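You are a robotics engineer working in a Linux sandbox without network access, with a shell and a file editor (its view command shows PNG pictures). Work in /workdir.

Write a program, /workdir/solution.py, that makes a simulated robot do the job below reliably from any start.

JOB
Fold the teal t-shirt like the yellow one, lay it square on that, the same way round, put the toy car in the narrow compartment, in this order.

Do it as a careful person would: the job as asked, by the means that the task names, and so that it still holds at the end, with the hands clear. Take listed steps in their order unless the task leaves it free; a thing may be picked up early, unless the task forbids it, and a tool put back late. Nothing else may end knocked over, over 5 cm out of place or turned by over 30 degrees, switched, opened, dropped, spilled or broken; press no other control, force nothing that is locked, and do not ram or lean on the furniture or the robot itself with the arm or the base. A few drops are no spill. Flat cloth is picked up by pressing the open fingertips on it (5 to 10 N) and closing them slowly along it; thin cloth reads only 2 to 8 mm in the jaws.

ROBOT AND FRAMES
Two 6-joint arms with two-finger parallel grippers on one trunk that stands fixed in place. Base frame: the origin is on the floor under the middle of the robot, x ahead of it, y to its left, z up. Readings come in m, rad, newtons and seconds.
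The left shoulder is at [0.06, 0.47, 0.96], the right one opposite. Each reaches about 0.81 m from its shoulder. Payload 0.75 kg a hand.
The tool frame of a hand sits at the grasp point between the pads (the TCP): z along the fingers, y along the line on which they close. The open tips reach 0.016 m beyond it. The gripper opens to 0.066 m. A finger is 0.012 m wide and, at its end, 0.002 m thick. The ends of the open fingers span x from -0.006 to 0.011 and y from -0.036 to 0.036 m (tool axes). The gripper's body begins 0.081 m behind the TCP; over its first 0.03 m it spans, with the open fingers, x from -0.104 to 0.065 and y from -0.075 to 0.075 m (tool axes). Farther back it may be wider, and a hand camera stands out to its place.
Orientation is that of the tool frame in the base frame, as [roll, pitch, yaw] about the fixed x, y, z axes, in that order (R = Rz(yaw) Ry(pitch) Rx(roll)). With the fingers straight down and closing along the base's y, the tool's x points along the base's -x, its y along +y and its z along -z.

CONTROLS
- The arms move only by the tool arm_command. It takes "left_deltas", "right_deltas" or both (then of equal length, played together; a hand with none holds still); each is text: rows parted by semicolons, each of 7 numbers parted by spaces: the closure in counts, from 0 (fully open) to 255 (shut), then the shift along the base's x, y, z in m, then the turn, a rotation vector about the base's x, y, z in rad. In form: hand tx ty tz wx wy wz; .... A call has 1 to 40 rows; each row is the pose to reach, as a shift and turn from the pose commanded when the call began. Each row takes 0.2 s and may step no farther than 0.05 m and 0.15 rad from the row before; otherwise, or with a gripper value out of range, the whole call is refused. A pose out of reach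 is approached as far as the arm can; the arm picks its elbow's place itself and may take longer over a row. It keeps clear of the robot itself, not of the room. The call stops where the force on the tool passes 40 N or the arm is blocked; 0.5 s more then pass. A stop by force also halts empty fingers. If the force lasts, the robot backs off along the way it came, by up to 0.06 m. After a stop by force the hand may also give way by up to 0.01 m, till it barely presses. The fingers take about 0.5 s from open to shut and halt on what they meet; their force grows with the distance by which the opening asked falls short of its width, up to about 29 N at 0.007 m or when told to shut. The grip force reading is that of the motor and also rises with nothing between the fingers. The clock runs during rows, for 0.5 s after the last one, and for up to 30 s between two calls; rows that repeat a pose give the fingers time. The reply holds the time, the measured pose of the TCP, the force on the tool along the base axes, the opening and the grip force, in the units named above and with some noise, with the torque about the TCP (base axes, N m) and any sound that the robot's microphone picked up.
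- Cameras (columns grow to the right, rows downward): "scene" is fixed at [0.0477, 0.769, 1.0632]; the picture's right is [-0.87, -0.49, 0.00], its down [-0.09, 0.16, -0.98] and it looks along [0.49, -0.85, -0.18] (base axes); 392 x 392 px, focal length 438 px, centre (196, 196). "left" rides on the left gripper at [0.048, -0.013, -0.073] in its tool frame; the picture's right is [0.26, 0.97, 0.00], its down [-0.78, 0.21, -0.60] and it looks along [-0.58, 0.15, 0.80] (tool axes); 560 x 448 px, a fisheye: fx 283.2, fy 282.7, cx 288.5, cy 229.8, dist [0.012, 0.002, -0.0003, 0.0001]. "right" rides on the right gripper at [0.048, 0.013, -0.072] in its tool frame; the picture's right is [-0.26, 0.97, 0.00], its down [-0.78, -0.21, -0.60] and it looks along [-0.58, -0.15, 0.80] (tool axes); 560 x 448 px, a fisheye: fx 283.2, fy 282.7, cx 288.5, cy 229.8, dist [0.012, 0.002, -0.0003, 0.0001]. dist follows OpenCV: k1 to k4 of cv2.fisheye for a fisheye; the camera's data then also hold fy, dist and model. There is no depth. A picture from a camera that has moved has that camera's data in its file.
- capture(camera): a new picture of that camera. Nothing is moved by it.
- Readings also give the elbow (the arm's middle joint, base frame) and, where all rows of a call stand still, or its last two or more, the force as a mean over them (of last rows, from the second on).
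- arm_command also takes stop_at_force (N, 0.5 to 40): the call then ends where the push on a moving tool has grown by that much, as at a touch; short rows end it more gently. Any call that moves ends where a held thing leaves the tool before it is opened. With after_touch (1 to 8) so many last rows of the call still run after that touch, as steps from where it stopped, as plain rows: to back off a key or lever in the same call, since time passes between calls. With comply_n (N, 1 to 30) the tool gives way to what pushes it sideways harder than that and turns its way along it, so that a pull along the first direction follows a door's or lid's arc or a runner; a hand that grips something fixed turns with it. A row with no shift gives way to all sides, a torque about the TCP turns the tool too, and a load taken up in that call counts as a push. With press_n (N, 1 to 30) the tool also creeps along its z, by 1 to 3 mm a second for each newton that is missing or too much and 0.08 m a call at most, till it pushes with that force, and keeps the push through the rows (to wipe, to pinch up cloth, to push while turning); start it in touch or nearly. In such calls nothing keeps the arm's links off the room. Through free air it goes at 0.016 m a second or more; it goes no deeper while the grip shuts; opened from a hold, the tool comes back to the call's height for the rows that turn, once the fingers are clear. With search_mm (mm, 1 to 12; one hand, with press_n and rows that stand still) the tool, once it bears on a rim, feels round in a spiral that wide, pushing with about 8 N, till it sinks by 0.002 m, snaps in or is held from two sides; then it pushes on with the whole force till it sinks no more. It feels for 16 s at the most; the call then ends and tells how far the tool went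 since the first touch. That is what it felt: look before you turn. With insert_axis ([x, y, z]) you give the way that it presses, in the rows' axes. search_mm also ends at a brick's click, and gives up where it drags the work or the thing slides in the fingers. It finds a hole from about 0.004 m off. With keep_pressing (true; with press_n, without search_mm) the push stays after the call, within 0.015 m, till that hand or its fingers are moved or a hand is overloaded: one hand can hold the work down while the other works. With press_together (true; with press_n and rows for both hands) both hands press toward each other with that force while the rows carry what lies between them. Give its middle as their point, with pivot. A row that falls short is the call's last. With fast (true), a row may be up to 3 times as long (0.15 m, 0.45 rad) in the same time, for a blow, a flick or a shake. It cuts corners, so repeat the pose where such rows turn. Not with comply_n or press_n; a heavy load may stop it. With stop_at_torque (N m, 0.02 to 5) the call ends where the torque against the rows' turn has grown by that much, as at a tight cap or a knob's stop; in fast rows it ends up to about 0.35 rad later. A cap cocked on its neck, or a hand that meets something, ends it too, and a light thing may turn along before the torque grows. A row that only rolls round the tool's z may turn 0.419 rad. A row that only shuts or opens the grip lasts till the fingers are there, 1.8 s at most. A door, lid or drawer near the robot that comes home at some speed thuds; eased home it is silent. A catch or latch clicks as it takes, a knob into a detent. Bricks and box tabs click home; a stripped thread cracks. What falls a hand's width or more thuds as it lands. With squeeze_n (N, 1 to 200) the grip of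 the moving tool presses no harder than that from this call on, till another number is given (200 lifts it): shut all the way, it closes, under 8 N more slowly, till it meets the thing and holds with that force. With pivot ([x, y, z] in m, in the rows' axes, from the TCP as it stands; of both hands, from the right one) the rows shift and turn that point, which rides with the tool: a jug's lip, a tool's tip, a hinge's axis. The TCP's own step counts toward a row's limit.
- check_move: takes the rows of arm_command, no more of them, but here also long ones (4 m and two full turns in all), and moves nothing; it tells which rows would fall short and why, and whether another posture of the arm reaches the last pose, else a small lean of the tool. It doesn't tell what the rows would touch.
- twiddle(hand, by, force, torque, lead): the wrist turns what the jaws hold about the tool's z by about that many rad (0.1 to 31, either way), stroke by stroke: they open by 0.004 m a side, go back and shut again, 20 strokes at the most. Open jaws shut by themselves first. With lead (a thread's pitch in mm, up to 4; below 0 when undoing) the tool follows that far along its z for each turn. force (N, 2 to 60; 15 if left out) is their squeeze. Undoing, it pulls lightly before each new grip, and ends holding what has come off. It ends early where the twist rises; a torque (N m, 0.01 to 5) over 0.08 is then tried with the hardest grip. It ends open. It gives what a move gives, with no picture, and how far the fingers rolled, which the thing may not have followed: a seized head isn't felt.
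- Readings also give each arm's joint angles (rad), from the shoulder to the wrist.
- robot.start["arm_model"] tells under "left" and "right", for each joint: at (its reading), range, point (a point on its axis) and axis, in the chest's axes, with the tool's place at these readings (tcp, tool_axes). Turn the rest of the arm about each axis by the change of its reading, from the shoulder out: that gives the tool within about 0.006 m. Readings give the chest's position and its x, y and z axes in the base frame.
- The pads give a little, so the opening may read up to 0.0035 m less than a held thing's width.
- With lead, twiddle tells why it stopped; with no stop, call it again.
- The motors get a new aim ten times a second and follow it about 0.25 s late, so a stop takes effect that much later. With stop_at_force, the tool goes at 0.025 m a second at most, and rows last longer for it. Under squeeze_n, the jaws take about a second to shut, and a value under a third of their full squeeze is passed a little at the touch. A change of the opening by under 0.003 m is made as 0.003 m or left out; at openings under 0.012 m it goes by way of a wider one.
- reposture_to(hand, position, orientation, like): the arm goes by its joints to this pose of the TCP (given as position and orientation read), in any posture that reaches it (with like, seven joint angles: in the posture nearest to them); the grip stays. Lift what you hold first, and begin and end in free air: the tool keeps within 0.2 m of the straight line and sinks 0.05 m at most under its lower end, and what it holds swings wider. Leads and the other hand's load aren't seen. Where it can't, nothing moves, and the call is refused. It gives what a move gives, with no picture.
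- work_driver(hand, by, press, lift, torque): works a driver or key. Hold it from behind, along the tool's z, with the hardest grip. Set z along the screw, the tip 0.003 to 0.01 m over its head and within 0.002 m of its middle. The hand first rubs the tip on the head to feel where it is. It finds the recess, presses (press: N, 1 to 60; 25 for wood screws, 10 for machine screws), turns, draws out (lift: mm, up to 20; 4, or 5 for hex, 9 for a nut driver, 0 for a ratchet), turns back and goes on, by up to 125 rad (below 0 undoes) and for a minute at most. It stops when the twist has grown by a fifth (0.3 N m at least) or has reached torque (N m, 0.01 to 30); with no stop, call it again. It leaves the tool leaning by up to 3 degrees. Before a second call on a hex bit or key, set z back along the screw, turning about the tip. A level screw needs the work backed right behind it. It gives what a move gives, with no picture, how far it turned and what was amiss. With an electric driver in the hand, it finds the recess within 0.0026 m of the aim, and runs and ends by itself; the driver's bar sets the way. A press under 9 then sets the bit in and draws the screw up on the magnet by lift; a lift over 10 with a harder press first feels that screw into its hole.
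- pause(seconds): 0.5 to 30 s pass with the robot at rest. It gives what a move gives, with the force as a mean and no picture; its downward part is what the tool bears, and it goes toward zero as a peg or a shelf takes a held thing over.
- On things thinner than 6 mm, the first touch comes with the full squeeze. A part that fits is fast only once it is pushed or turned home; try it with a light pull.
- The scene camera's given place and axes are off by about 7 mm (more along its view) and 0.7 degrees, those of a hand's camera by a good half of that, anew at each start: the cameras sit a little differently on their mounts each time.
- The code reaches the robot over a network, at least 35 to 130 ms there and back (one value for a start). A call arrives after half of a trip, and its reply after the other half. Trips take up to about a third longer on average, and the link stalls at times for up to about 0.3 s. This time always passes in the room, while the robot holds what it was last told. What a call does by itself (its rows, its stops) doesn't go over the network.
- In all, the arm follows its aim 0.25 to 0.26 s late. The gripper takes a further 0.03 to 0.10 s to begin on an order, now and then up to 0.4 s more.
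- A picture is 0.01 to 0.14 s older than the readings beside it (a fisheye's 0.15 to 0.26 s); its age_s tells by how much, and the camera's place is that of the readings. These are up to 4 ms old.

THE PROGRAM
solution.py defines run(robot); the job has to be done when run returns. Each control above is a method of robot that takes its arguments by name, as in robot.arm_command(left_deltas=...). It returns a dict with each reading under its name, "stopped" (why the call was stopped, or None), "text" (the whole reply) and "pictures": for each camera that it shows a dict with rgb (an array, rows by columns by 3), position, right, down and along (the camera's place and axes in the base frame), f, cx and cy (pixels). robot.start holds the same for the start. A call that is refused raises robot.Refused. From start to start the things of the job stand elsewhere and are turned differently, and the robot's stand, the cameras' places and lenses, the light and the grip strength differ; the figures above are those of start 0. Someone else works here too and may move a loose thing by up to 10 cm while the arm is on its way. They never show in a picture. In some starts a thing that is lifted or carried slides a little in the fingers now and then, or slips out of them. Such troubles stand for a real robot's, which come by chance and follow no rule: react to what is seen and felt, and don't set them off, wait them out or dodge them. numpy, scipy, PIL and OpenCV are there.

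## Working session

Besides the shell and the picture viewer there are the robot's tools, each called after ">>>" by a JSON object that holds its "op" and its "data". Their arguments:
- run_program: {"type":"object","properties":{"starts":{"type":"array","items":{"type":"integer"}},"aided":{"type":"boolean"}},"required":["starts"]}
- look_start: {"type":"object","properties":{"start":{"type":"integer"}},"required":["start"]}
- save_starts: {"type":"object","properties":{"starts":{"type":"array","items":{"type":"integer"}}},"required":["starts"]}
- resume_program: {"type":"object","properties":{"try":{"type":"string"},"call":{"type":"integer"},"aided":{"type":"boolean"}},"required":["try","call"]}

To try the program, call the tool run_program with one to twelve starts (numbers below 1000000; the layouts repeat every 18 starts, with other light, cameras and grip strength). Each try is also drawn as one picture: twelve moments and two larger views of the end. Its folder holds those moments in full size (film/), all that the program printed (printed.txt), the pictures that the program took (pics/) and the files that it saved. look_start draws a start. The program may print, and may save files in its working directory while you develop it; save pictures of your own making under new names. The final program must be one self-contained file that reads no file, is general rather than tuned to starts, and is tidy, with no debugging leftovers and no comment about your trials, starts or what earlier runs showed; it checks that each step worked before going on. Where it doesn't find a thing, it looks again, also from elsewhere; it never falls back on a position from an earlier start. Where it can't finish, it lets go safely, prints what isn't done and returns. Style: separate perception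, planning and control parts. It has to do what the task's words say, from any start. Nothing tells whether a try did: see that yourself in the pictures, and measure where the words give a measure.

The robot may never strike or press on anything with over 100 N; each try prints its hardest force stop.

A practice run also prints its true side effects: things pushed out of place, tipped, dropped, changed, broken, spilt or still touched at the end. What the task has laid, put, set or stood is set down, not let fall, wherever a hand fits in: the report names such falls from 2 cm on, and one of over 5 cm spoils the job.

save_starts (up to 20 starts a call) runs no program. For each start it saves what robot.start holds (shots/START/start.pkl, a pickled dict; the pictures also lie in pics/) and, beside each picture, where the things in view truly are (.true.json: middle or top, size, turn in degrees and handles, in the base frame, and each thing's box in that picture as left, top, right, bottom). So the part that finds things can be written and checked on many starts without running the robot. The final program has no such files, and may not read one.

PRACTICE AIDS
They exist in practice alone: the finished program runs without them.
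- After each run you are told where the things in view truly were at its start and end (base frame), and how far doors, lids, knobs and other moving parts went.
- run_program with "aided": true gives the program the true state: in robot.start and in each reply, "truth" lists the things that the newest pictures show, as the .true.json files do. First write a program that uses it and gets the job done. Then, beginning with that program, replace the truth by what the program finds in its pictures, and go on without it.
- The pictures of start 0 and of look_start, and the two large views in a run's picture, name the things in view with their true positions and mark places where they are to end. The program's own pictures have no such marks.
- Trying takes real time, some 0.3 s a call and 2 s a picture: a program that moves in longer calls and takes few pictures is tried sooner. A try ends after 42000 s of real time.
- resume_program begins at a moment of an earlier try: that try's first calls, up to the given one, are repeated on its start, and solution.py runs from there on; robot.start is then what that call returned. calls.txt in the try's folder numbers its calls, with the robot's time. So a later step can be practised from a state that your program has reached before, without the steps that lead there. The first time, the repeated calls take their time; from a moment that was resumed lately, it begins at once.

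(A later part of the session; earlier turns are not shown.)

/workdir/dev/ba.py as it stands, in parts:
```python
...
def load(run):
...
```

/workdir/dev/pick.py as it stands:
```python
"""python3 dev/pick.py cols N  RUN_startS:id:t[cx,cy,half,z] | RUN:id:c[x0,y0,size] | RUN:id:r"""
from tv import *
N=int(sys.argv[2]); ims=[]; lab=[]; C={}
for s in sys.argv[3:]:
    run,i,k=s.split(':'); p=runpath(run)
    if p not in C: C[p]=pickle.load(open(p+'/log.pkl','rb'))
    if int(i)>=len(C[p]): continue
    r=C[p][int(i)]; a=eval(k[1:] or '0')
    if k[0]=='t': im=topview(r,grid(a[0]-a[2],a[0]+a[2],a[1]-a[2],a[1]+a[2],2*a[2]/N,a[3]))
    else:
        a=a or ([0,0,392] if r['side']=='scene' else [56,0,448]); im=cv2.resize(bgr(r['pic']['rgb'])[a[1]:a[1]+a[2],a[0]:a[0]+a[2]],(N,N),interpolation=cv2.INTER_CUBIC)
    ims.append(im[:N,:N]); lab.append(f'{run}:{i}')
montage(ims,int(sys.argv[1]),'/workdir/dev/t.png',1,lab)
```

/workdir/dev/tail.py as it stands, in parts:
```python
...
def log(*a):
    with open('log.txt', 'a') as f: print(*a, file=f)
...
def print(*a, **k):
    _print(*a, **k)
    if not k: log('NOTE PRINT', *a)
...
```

View /workdir/runs/048_start3/film.png

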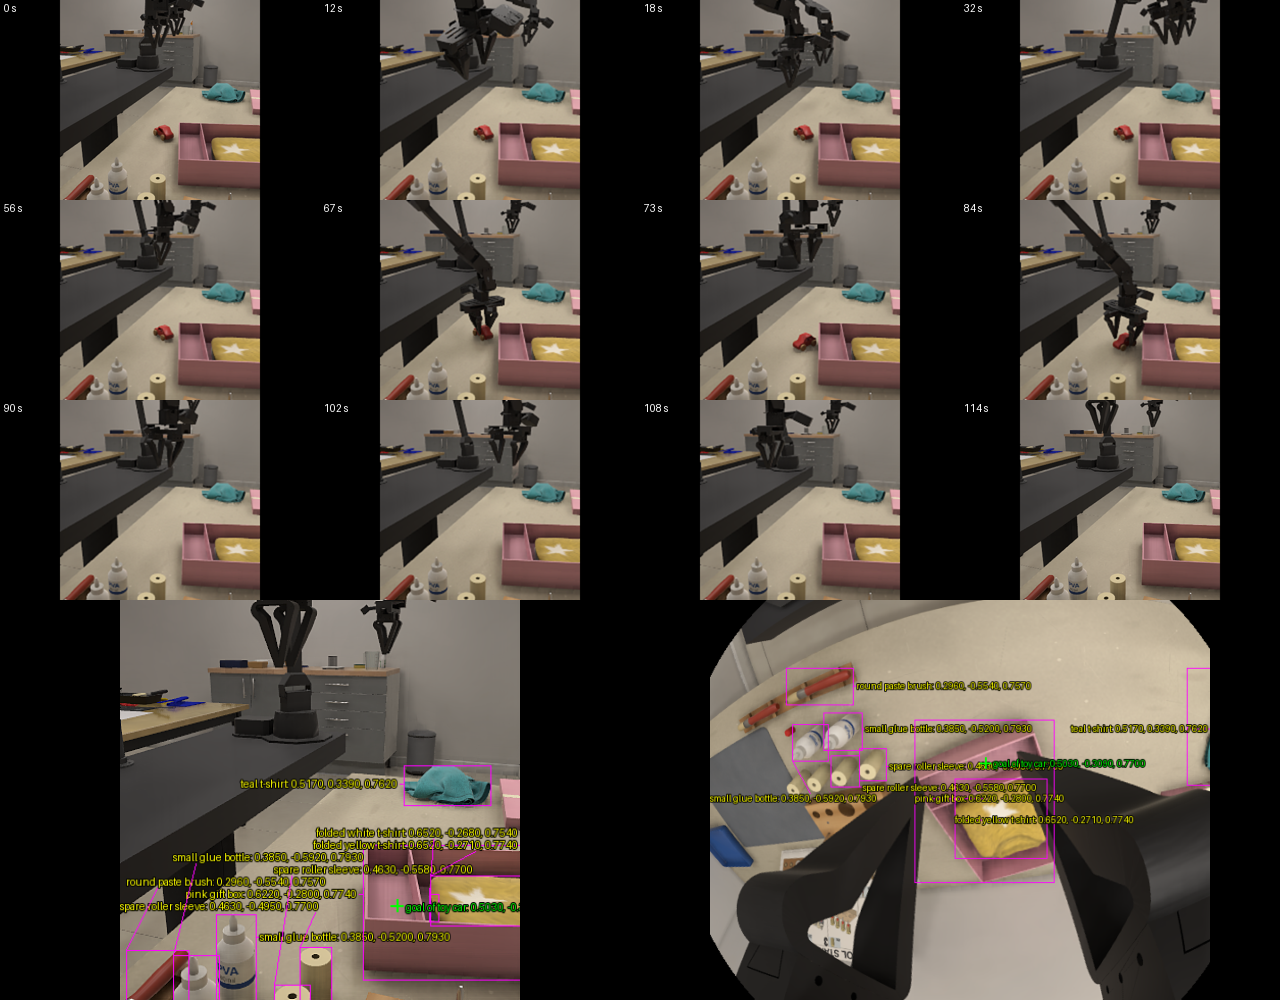

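```bash
cd /workdir; sed -n '/STEP make_way/,/STEP spread/p' runs/047_start3/log.txt | cut -c1-200; sed -n '/STEP make_way/,/STEP spread/p' runs/048_start0/log.txt | cut -c1-200;  python3 dev/pick.py 3 500 048_start3:17:r 048_start3:19:r 047_start3:17:r 048_start3:16:c[200,120,200] 048_start3:18:c[200,120,200] 048_start0:17:r
```

```text
NOTE STEP make_way after call 34 t=33.1 real=71
  #35 t=57.9 (93s) views_of right tip=[ 0.3456 -0.1561  0.9764] e=[ 0.2  1.2 -4.6] eR=[-0.5  0.2 -0.2] w=0.066 m=0.77 F=[12.2, 11.8, 1.8]
  #35 t=57.9 (93s) views_of left tip=[0.3333 0.4187 1.047 ] e=[ 3.1 -1.3 -3. ] eR=[0.  0.5 0. ] w=0.066 m=0.63 F=[11.3, -1.5, 4.0]
  shot 16 right [[0.431, 0.33, 0.742], [0.514, 0.255, 0.741], [0.572, 0.271, 0.741], [0.414, 0.402, 0.741]] [0.578, 0.339, 0.742] 0.8
NOTE find_car c=[ 0.374 -0.192] yaw=143 size=[0.074 0.041]
  #38 t=63.1 (100s) take_car right tip=[ 0.374  -0.1921  0.8632] e=[-0.2 -0.2 -1.7] eR=[-0.   0.5 -0.5] w=0.066 m=0.79 F=[2.1, 1.8, 5.1]
  shot 17 right [[0.431, 0.33, 0.742], [0.514, 0.255, 0.741], [0.572, 0.271, 0.741], [0.414, 0.402, 0.741]] [0.578, 0.339, 0.742] 0.8
NOTE find_car c=[ 0.378 -0.197] yaw=143 size=[0.074 0.041]
  #41 t=65.8 (104s) take_car right tip=[ 0.3773 -0.1965  0.799 ] e=[-0.2  0.1 -1. ] eR=[-0.1  0.3 -0.1] w=0.066 m=0.77 F=[1.6, 1.5, 4.9]
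  #42 t=67.0 (106s) take_car right tip=[ 0.3773 -0.1975  0.7543] e=[-0.4 -0.8 -1.8] eR=[ 0.   0.3 -0.2] w=0.066 m=0.67 F=[2.1, 2.5, 5.0]
  #43 t=68.7 (108s) _logged_set right tip=[ 0.3778 -0.1981  0.7535] e=[ 0.1 -1.3 -2.6] eR=[-0.1  0.2 -0. ] w=0.0399 m=0.67 F=[4.8, 3.9, 4.7]
NOTE SHUT {'right': (0.0399, [0.378, -0.198, 0.753])}
  #44 t=70.3 (111s) take_car right tip=[ 0.3786 -0.1986  0.8802] e=[ 1.1 -1.9 -4.8] eR=[-0.2  0.2 -0.2] w=0.0399 m=0.73 F=[-0.1, -1.2, -7.7]
  #45 t=75.5 (119s) set_car_down right tip=[ 0.3797 -0.4591  0.8351] e=[-0.3 -1.1  0.1] eR=[ 0.1 -0.1 -0.3] w=0.0399 m=0.74 F=[3.1, 1.0, 5.7]
  #46 t=77.5 (124s) set_car_down right tip=[ 0.3803 -0.456   0.7546] e=[ 0.   0.9 -0.3] eR=[-0.2  0.2 -0.2] w=0.0399 m=0.48 F=[3.1, -1.1, 5.0]
  #47 t=78.7 (125s) _logged_set right tip=[ 0.38   -0.4557  0.7537] e=[-0.4  1.2 -1.2] eR=[-0.   0.  -0.3] w=0.0477 m=0.48 F=[3.5, 0.0, 3.3]
  #48 t=80.1 (127s) release right tip=[ 0.3797 -0.4562  0.8502] e=[-0.6  0.7 -4.7] eR=[-0.2  0.2 -0.3] w=0.0477 m=0.56 F=[-1.5, -0.3, -8.6]
NOTE STEP spread after call 48 t=80.1 real=127
NOTE STEP make_way after call 34 t=31.7 real=73
  #35 t=56.2 (99s) views_of right tip=[ 0.4522 -0.2116  0.9749] e=[-0.9  0.8 -6. ] eR=[-0.2  0.5 -0.2] w=0.0659 m=0.69 F=[13.9, 8.4, 1.7]
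  #35 t=56.2 (99s) views_of left tip=[0.3306 0.4212 1.0472] e=[ 0.6  1.1 -2.8] eR=[0.1 0.5 0.3] w=0.0659 m=0.63 F=[11.6, -2.7, 4.4]
  shot 16 right [[0.488, 0.322, 0.742], [0.578, 0.256, 0.741], [0.635, 0.278, 0.741], [0.464, 0.392, 0.741]] [0.634, 0.346, 0.742] 0.8
NOTE find_car c=[ 0.474 -0.25 ] yaw=117 size=[0.074 0.041]
  #38 t=60.6 (105s) take_car right tip=[ 0.4741 -0.2508  0.8625] e=[-0.2 -0.3 -2.5] eR=[ 0.   0.5 -0.4] w=0.0659 m=0.71 F=[1.6, 1.8, 5.5]
  shot 17 right [[0.488, 0.322, 0.742], [0.578, 0.256, 0.741], [0.635, 0.278, 0.741], [0.464, 0.392, 0.741]] [0.634, 0.346, 0.742] 0.8
NOTE find_car c=[ 0.474 -0.254] yaw=115 size=[0.074 0.041]
  #41 t=63.1 (110s) move right tip=[ 0.4733 -0.2542  0.7984] e=[-0.8 -0.3 -1.6] eR=[ 0.1  0.4 -0.2] w=0.0659 m=0.64 F=[0.9, 2.4, 5.1]
  #42 t=64.3 (111s) move right tip=[ 0.4738 -0.2552  0.7545] e=[-1.1 -1.6 -2.1] eR=[ 0.1  0.4 -0.4] w=0.0659 m=0.55 F=[1.8, 1.7, 3.8]
  #43 t=66.3 (114s) _logged_set right tip=[ 0.4735 -0.2548  0.753 ] e=[-1.4 -1.2 -3.6] eR=[ 0.1  0.4 -0.4] w=0.027 m=0.55 F=[-1.0, 0.2, 5.4]
NOTE SHUT {'right': (0.027, [0.473, -0.255, 0.753])}
  #44 t=67.9 (117s) move right tip=[ 0.4752 -0.2554  0.8788] e=[ 1.1 -1.4 -6.2] eR=[-0.3  0.5 -0.6] w=0.027 m=0.60 F=[1.3, 0.0, -7.1]
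  #45 t=72.5 (125s) set_car_down right tip=[ 0.4786 -0.4667  0.8339] e=[-1.4 -0.7 -1.1] eR=[ 0.1  0.3 -0.1] w=0.027 m=0.78 F=[3.3, 0.9, 4.7]
  #46 t=74.4 (127s) move right tip=[ 0.4793 -0.4655  0.7545] e=[-2.1 -0.1 -1.5] eR=[ 0.1  0.4 -0.3] w=0.027 m=0.67 F=[1.0, -1.0, 3.5]
  #47 t=75.6 (128s) _logged_set right tip=[ 0.4798 -0.4654  0.7535] e=[-1.6 -0.1 -2.5] eR=[-0.1  0.1 -0.3] w=0.035 m=0.66 F=[1.7, -1.1, 3.8]
  #48 t=76.9 (130s) move right tip=[ 0.4808 -0.4652  0.8514] e=[-0.7  0.2 -4.6] eR=[-0.1  0.5 -0.4] w=0.035 m=0.72 F=[0.7, -0.1, -7.3]
NOTE STEP spread after call 48 t=76.9 real=130
```

View /workdir/dev/t.png

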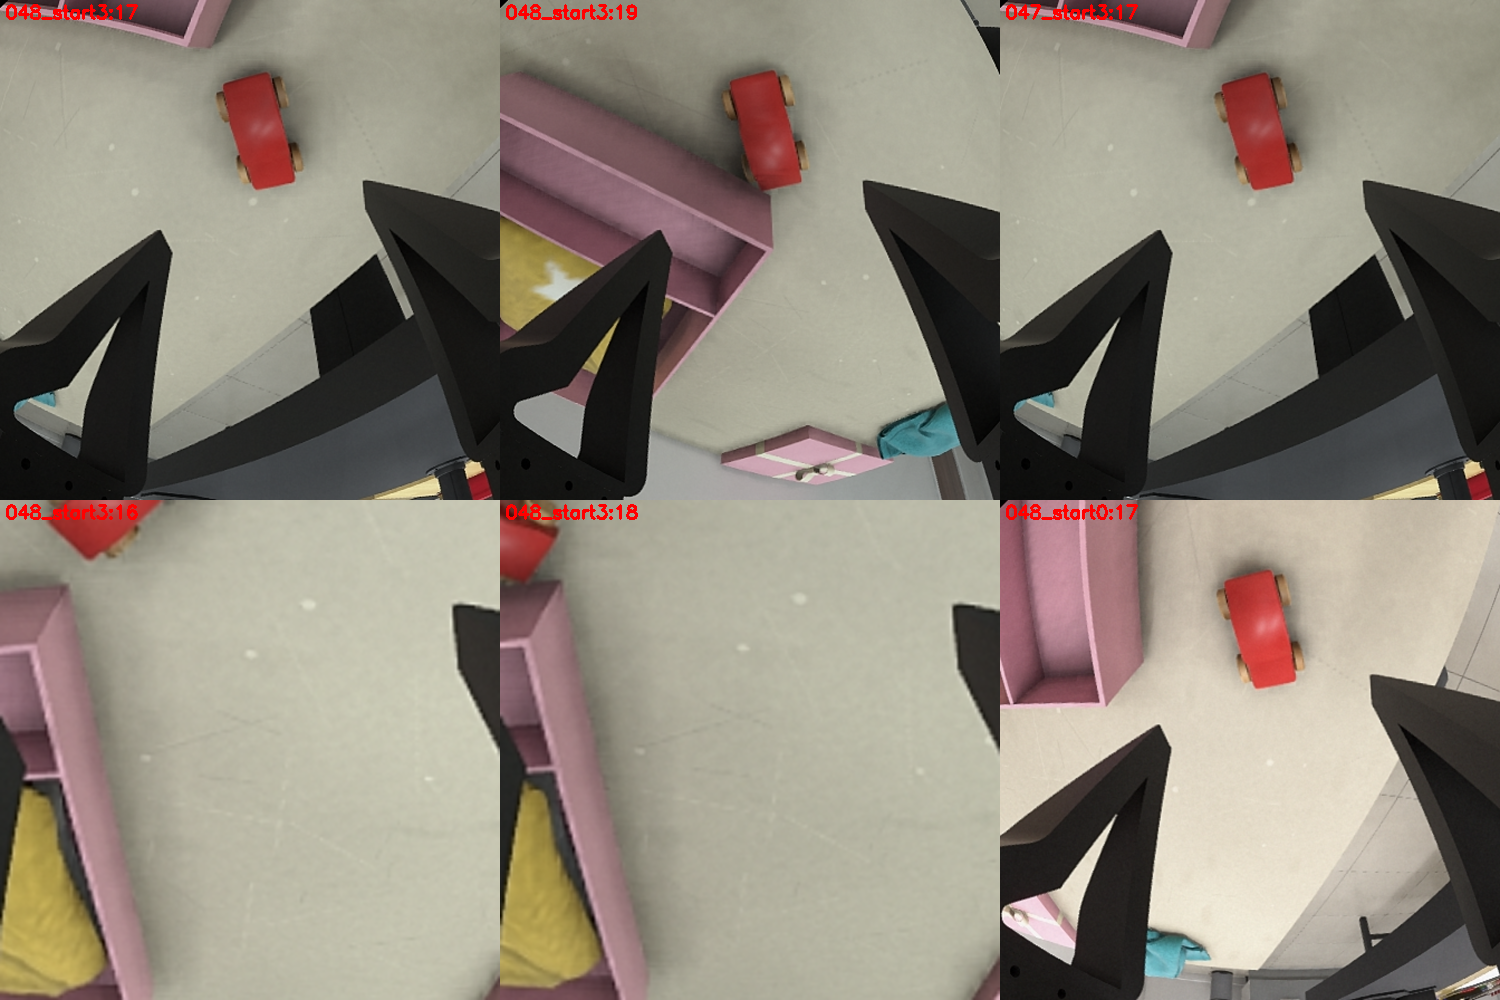

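```bash
cd /workdir; grep -E "shot" runs/048_start0/log.txt | sed -n '24,70p' | cut -c1-170;  python3 dev/pick.py 3 520 048_start0:24:t[0.48,0.13,0.23,0.744] 048_start0:29:t[0.42,0.13,0.23,0.748] 048_start0:31:t[0.56,0.13,0.23,0.748] 048_start0:38:t[0.465,0.13,0.15,0.758] 048_start0:40:t[0.465,0.13,0.15,0.758] 048_start0:50:t[0.43,-0.24,0.2,0.8]
```

```text
  shot 21 right [[0.497, 0.172, 1.055], [0.478, 0.046, 0.904], [0.465, 0.114, 0.924], [0.472, 0.119, 1.327]] [0.496, 0.178, 1.134] 1.349
  shot 22 left [[0.511, 0.136, 0.742], [0.347, -0.01, 0.759], [0.636, 0.075, 0.746], [0.351, 0.414, 0.742]] [0.561, 0.298, 0.742] 0.785
NOTE find_shirt n=1 shot=22 c=[0.488 0.213] yaw=0 size=[0.294 0.404] fill=0.63 star=[0.4661 0.2252] whole=False
  shot 23 left [[0.571, -0.05, 0.744], [0.399, -0.037, 0.749], [0.468, 0.231, 0.751], [0.602, 0.241, 0.741]] [0.417, 0.316, 0.742] 0.771
  shot 24 left [[0.571, -0.05, 0.744], [0.399, -0.037, 0.749], [0.468, 0.231, 0.751], [0.602, 0.241, 0.741]] [0.417, 0.316, 0.742] 0.771
NOTE find_shirt n=2 shot=24 c=[0.482 0.136] yaw=-4 size=[0.291 0.386] fill=0.78 star=None whole=True
  shot 25 left [[0.474, -0.043, 0.761], [0.405, -0.043, 0.751], [0.469, 0.227, 0.751], [0.394, 0.214, 0.77]] [0.418, 0.313, 0.742] 0.777
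  shot 26 left [[0.474, -0.043, 0.761], [0.405, -0.043, 0.751], [0.469, 0.227, 0.751], [0.394, 0.214, 0.77]] [0.418, 0.313, 0.742] 0.777
NOTE find_shirt n=2 shot=26 c=[0.419 0.133] yaw=2 size=[0.163 0.381] fill=0.91 star=None whole=False
  shot 27 left [[0.474, -0.043, 0.761], [0.405, -0.043, 0.751], [0.469, 0.227, 0.751], [0.394, 0.214, 0.77]] [0.418, 0.313, 0.742] 0.777
NOTE find_shirt n=3 shot=27 c=[0.419 0.133] yaw=3 size=[0.164 0.381] fill=0.90 star=None whole=False
  shot 28 left [[0.474, -0.043, 0.761], [0.405, -0.043, 0.751], [0.469, 0.227, 0.751], [0.394, 0.214, 0.77]] [0.418, 0.313, 0.742] 0.777
NOTE find_shirt n=4 shot=28 c=[0.42  0.134] yaw=2 size=[0.164 0.381] fill=0.90 star=None whole=False
  shot 29 left [[0.474, -0.043, 0.761], [0.405, -0.043, 0.751], [0.469, 0.227, 0.751], [0.394, 0.214, 0.77]] [0.418, 0.313, 0.742] 0.777
NOTE find_shirt n=5 shot=29 c=[0.419 0.134] yaw=2 size=[0.164 0.381] fill=0.90 star=None whole=True
  shot 30 left [[0.736, 0.137, 0.761], [0.724, 0.081, 0.752], [0.478, 0.204, 0.751], [0.473, 0.125, 0.771]] [0.382, 0.173, 0.742] 0.775
  shot 31 left [[0.736, 0.137, 0.761], [0.724, 0.081, 0.752], [0.478, 0.204, 0.751], [0.473, 0.125, 0.771]] [0.382, 0.173, 0.742] 0.775
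NOTE find_shirt n=2 shot=31 c=[0.561 0.135] yaw=-10 size=[0.39  0.165] fill=0.88 star=None whole=True
  shot 32 scene [[0.561, 0.164, 0.761], [0.562, 0.109, 0.752], [0.29, 0.182, 0.766], [0.292, 0.071, 0.775]] [0.213, 0.132, 0.732] 0.782
  shot 33 scene [[0.511, 0.171, 0.762], [0.516, 0.115, 0.753], [0.281, 0.17, 0.8], [0.344, 0.112, 0.762]] [0.218, 0.133, 0.817] 0.851
  shot 34 scene [[0.511, 0.172, 0.762], [0.517, 0.115, 0.753], [0.476, 0.14, 0.76], [0.447, 0.128, 0.745]] [0.476, 0.114, 0.853] 0.861
  shot 35 scene [[0.508, 0.168, 0.753], [0.512, 0.115, 0.751], [0.48, 0.143, 0.75], [0.448, 0.128, 0.745]] [0.542, 0.131, 0.742] 0.792
  shot 36 left [[0.51, 0.168, 0.753], [0.513, 0.114, 0.753], [0.48, 0.143, 0.75], [0.448, 0.128, 0.745]] [0.547, 0.129, 0.742] 0.782
  shot 37 left [[0.51, 0.168, 0.753], [0.513, 0.114, 0.753], [0.48, 0.143, 0.75], [0.448, 0.128, 0.745]] [0.547, 0.129, 0.742] 0.782
NOTE find_shirt n=2 shot=37 c=[0.466 0.129] yaw=-0 size=[0.2   0.188] fill=0.86 star=[0.4409 0.1315] whole=False
  shot 38 left [[0.51, 0.168, 0.753], [0.513, 0.114, 0.753], [0.48, 0.143, 0.75], [0.448, 0.128, 0.745]] [0.547, 0.129, 0.742] 0.782
NOTE find_shirt n=3 shot=38 c=[0.466 0.129] yaw=0 size=[0.2   0.188] fill=0.86 star=[0.4411 0.131 ] whole=False
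  shot 39 left [[0.51, 0.168, 0.753], [0.513, 0.114, 0.753], [0.48, 0.143, 0.75], [0.448, 0.128, 0.745]] [0.547, 0.129, 0.742] 0.782
NOTE find_shirt n=4 shot=39 c=[0.465 0.129] yaw=-1 size=[0.198 0.19 ] fill=0.86 star=[0.4411 0.131 ] whole=False
  shot 40 left [[0.51, 0.168, 0.753], [0.513, 0.114, 0.753], [0.48, 0.143, 0.75], [0.448, 0.128, 0.745]] [0.547, 0.129, 0.742] 0.782
NOTE find_shirt n=5 shot=40 c=[0.466 0.129] yaw=0 size=[0.199 0.189] fill=0.86 star=[0.4412 0.1307] whole=True
  shot 41 right [[0.51, 0.168, 0.753], [0.513, 0.114, 0.753], [0.48, 0.143, 0.75], [0.448, 0.128, 0.745]] [0.547, 0.129, 0.742] 0.782
  shot 42 right [[0.51, 0.168, 0.753], [0.513, 0.114, 0.753], [0.48, 0.143, 0.75], [0.448, 0.128, 0.745]] [0.547, 0.129, 0.742] 0.782
  shot 43 right [[0.51, 0.168, 0.753], [0.513, 0.114, 0.753], [0.48, 0.143, 0.75], [0.448, 0.128, 0.745]] [0.547, 0.129, 0.742] 0.782
  shot 44 right [[0.51, 0.168, 0.753], [0.513, 0.114, 0.753], [0.48, 0.143, 0.75], [0.448, 0.128, 0.745]] [0.547, 0.129, 0.742] 0.782
  shot 45 scene [[0.478, 0.172, 0.922], [0.478, 0.107, 0.921], [0.442, 0.136, 0.92], [0.436, 0.126, 0.897]] [0.517, 0.134, 0.912] 0.961
  shot 46 scene [[0.403, -0.205, 0.877], [0.433, -0.263, 0.88], [0.388, -0.256, 0.873], [0.391, -0.265, 0.85]] [0.455, -0.22, 0.87] 0.917
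  shot 47 scene [[0.441, -0.182, 0.832], [0.472, -0.239, 0.839], [0.427, -0.233, 0.832], [0.427, -0.245, 0.81]] [0.494, -0.197, 0.827] 0.878
  shot 48 scene [[0.461, -0.17, 0.792], [0.491, -0.229, 0.797], [0.446, -0.22, 0.802], [0.436, -0.241, 0.791]] [0.514, -0.184, 0.787] 0.834
  shot 49 right [[0.46, -0.164, 0.793], [0.487, -0.214, 0.797], [0.441, -0.211, 0.804], [0.435, -0.233, 0.791]] [0.515, -0.164, 0.786] 0.823
  shot 50 right [[0.46, -0.164, 0.793], [0.487, -0.214, 0.797], [0.441, -0.211, 0.804], [0.435, -0.233, 0.791]] [0.515, -0.164, 0.786] 0.823
  shot 51 right [[0.46, -0.164, 0.793], [0.487, -0.214, 0.797], [0.441, -0.211, 0.804], [0.435, -0.233, 0.791]] [0.515, -0.164, 0.786] 0.823
  shot 52 right [[0.46, -0.164, 0.793], [0.487, -0.214, 0.797], [0.441, -0.211, 0.804], [0.435, -0.233, 0.791]] [0.515, -0.164, 0.786] 0.823
  shot 53 right [[0.458, -0.166, 0.793], [0.485, -0.216, 0.798], [0.439, -0.213, 0.804], [0.433, -0.235, 0.791]] [0.516, -0.166, 0.786] 0.822
  shot 54 right [[0.458, -0.166, 0.793], [0.485, -0.216, 0.798], [0.439, -0.213, 0.804], [0.433, -0.235, 0.791]] [0.516, -0.166, 0.786] 0.822
  shot 55 right [[0.458, -0.166, 0.793], [0.485, -0.216, 0.798], [0.439, -0.213, 0.804], [0.433, -0.235, 0.791]] [0.516, -0.166, 0.786] 0.822
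```

View /workdir/dev/t.png

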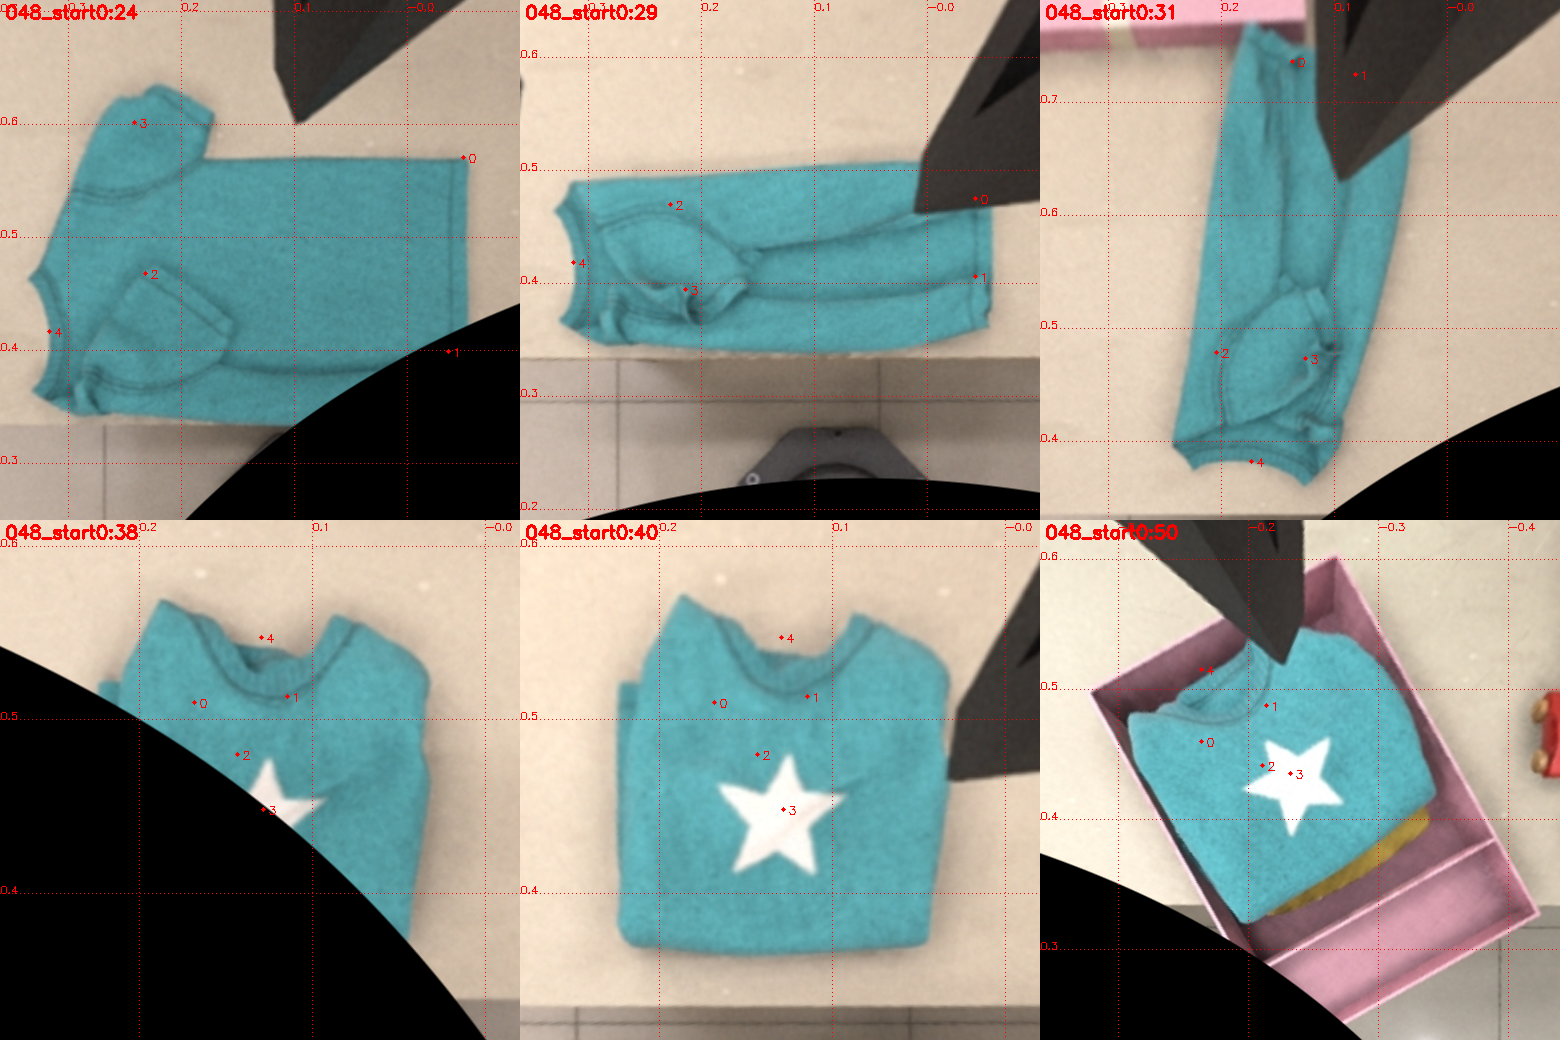

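```bash
cd /workdir; python3 dev/pick.py 4 400 048_start0:32:c[60,150,230] 048_start0:33:c[60,150,230] 048_start0:34:c[60,150,230] 048_start0:35:c[60,150,230] 048_start0:45:c[60,100,230] 048_start0:46:c[150,100,170] 048_start0:47:c[150,100,170] 048_start0:48:c[150,100,170] 048_start0:49:r 048_start0:50:r 048_start0:53:r 048_start0:54:r; cat dev/layouts.py | head -40; python3 - <<'E'
import pickle
S=pickle.load(open('/workdir/runs/048_start0/log.pkl','rb'))
for i in (0,1,44,50,54):
    print(i)
    for t in S[i]['truth']:
        if any(k in t['name'] for k in ('shirt','box','car','compart')): print('  ',{k:v for k,v in t.items() if k not in ('box','boxes','in_picture')})
E
```

```text
# start: (table dx, dy, box x,y,yaw, yellow x,y, car x,y,yaw)
LAY={0:(0,0,.721,-.301,-82,.754,-.296,.475,-.253,115),1:(0,0,.728,-.281,-63,.757,-.265,.458,-.415,60),2:(-.05,.05,.627,-.289,-92,.659,-.289,.421,-.144,-91),
3:(-.1,0,.611,-.28,-75,.643,-.271,.376,-.192,142),4:(0,0,.706,-.244,-77,.738,-.236,.389,-.154,9),5:(-.1,.1,.529,-.096,-106,.56,-.104,.296,-.196,-85),
6:(-.1,-.1,.558,-.356,-107,.59,-.364,.308,-.358,-95),7:(-.05,-.05,.656,-.389,-96,.689,-.392,.398,-.285,3),8:(0,0,.669,-.237,-106,.7,-.245,.412,-.225,-106),
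9:(-.05,-.05,.614,-.278,-66,.643,-.263,.353,-.347,-115),10:(0,.1,.635,-.203,-82,.668,-.198,.399,-.311,84),11:(.05,-.05,.722,-.316,-116,.752,-.33,.444,-.375,-73),
12:(-.1,0,.63,-.196,-87,.663,-.193,.289,-.329,-179),13:(0,0,.708,-.233,-117,.738,-.247,.447,-.27,84),14:(-.1,0,.625,-.302,-99,.657,-.306,.348,-.358,-56),
15:(-.1,0,.613,-.245,-106,.645,-.253,.338,-.162,-149),16:(-.1,.1,.434,-.104,-90,.467,-.103,.401,-.311,64),17:(-.05,-.15,.609,-.352,-83,.641,-.347,.38,-.346,-87)}
if __name__=='__main__':
    from h import *
    ims=[]; k=300
    px=lambda p:(int((0.65-p[1])*k),int((1.0-p[0])*k))
    def rect(im,c,yaw,sx,sy,col):
        u=along(d(yaw)); P=[np.array(c)+u*a*sx/2+perp(u)*b*sy/2 for a,b in ((1,1),(1,-1),(-1,-1),(-1,1))]; cv2.polylines(im,[np.array([px(p) for p in P])],True,col,2)
    for s,(dx,dy,bx,by,byaw,yx,yy,cx,cy,cyaw) in LAY.items():
        im=np.full((260,370,3),255,np.uint8)
        cv2.rectangle(im,px((0.335+dx,0.47+dy)),px((0.98+dx,-0.8)),(200,220,230),-1)
        rect(im,(0.865+dx,0.29+dy),2,.226,.322,(200,100,255)); rect(im,(bx,by),byaw,.216,.312,(200,100,255)); rect(im,(yx,yy),byaw,.18,.2,(0,200,200)); rect(im,(cx,cy),cyaw,.074,.041,(0,0,255))
        for p in ((.563,-.495),(.485,-.52)): cv2.circle(im,px((p[0]+dx,p[1]+dy)),6,(90,90,90),-1)
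        for y in (0.47,-0.47):
            for r in (0.595,0.70): cv2.circle(im,px((0.06,y)),int(r*k),(255,0,0) if y>0 else (0,150,0),1)
        cv2.line(im,px((0.2,0)),px((1,0)),(0,0,0),1)
        ims.append(im)
    montage(ims,5,'/workdir/dev/t.png',1,list(LAY))
0
   {'name': 'teal t-shirt', 'centre': [0.573, 0.34, 0.762], 'corners': [[0.453, 0.385, 0.742], [0.508, 0.263, 0.747], [0.656, 0.263, 0.753], [0.649, 0.397, 0.744]], 'top_z': 0.8, 'own_corners': [[0.488, 0.322, 0.742], [0.578, 0.256, 0.741], [0.635, 0.278, 0.741], [0.464, 0.392, 0.741]], 'lies_open': 0.26, 'neck': [0.634, 0.346, 0.742]}
   {'name': 'toy car', 'centre': [0.475, -0.253, 0.759], 'size': [0.074, 0.041, 0.038], 'yaw': 115.0, 'tilt': 0, 'foot_top_z': [0.74, 0.778]}
   {'name': 'narrow compartment', 'top': [0.601, -0.318, 0.77], 'size': [0.21, 0.062], 'yaw': -82.0}
1
   {'name': 'teal t-shirt', 'centre': [0.573, 0.34, 0.762], 'corners': [[0.453, 0.385, 0.742], [0.508, 0.263, 0.747], [0.656, 0.263, 0.753], [0.649, 0.397, 0.744]], 'top_z': 0.8, 'own_corners': [[0.488, 0.322, 0.742], [0.578, 0.256, 0.741], [0.635, 0.278, 0.741], [0.464, 0.392, 0.741]], 'lies_open': 0.26, 'neck': [0.634, 0.346, 0.742]}
   {'name': 'toy car', 'centre': [0.475, -0.253, 0.759], 'size': [0.074, 0.041, 0.038], 'yaw': 115.0, 'tilt': 0, 'foot_top_z': [0.74, 0.778]}
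   {'name': 'narrow compartment', 'top': [0.601, -0.318, 0.77], 'size': [0.21, 0.062], 'yaw': -82.0}
44
   {'name': 'teal t-shirt', 'centre': [0.456, 0.13, 0.755], 'corners': [[0.371, 0.215, 0.759], [0.373, 0.045, 0.757], [0.535, 0.039, 0.755], [0.566, 0.185, 0.769]], 'top_z': 0.782, 'own_corners': [[0.51, 0.168, 0.753], [0.513, 0.114, 0.753], [0.48, 0.143, 0.75], [0.448, 0.128, 0.745]], 'lies_open': 0.28, 'neck': [0.547, 0.129, 0.742]}
   {'name': 'toy car', 'centre': [0.483, -0.465, 0.759], 'size': [0.074, 0.041, 0.038], 'yaw': 0.0, 'tilt': 0, 'foot_top_z': [0.74, 0.778]}
   {'name': 'narrow compartment', 'top': [0.305, -0.315, 0.77], 'size': [0.21, 0.062], 'yaw': -62.0}
   {'name': 'folded yellow t-shirt', 'centre': [0.44, -0.241, 0.774], 'size': [0.18, 0.199, 0.02], 'yaw': -62.0, 'tilt': 0, 'foot_top_z': [0.764, 0.785]}
   {'name': 'pink gift box', 'centre': [0.412, -0.257, 0.774], 'size': [0.216, 0.312, 0.068], 'yaw': -62.0, 'tilt': 0, 'foot_top_z': [0.74, 0.808]}
50
   {'name': 'teal t-shirt', 'centre': [0.436, -0.226, 0.799], 'corners': [[0.322, -0.196, 0.807], [0.421, -0.345, 0.794], [0.547, -0.245, 0.794], [0.484, -0.109, 0.793]], 'top_z': 0.823, 'own_corners': [[0.46, -0.164, 0.793], [0.487, -0.214, 0.797], [0.441, -0.211, 0.804], [0.435, -0.233, 0.791]], 'lies_open': 0.3, 'neck': [0.515, -0.164, 0.786]}
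   {'name': 'toy car', 'centre': [0.483, -0.465, 0.759], 'size': [0.074, 0.041, 0.038], 'yaw': 0.0, 'tilt': 0, 'foot_top_z': [0.74, 0.778]}
   {'name': 'narrow compartment', 'top': [0.305, -0.31, 0.77], 'size': [0.21, 0.062], 'yaw': -61.0}
   {'name': 'folded yellow t-shirt', 'centre': [0.439, -0.234, 0.774], 'size': [0.18, 0.199, 0.02], 'yaw': -61.0, 'tilt': 0, 'foot_top_z': [0.764, 0.785]}
   {'name': 'pink gift box', 'centre': [0.411, -0.251, 0.774], 'size': [0.216, 0.312, 0.068], 'yaw': -61.0, 'tilt': 0, 'foot_top_z': [0.74, 0.808]}
54
   {'name': 'teal t-shirt', 'centre': [0.434, -0.228, 0.799], 'corners': [[0.32, -0.197, 0.807], [0.418, -0.347, 0.794], [0.546, -0.247, 0.793], [0.481, -0.11, 0.79]], 'top_z': 0.822, 'own_corners': [[0.458, -0.166, 0.793], [0.485, -0.216, 0.798], [0.439, -0.213, 0.804], [0.433, -0.235, 0.791]], 'lies_open': 0.3, 'neck': [0.516, -0.166, 0.786]}
   {'name': 'toy car', 'centre': [0.307, -0.312, 0.789], 'size': [0.074, 0.041, 0.038], 'yaw': 118.0, 'tilt': 0, 'foot_top_z': [0.77, 0.808]}
   {'name': 'narrow compartment', 'top': [0.304, -0.311, 0.77], 'size': [0.21, 0.062], 'yaw': -61.0}
   {'name': 'folded yellow t-shirt', 'centre': [0.436, -0.236, 0.774], 'size': [0.18, 0.199, 0.02], 'yaw': -61.0, 'tilt': 0, 'foot_top_z': [0.764, 0.785]}
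   {'name': 'pink gift box', 'centre': [0.41, -0.252, 0.774], 'size': [0.216, 0.312, 0.068], 'yaw': -61.0, 'tilt': 0, 'foot_top_z': [0.74, 0.808]}
```

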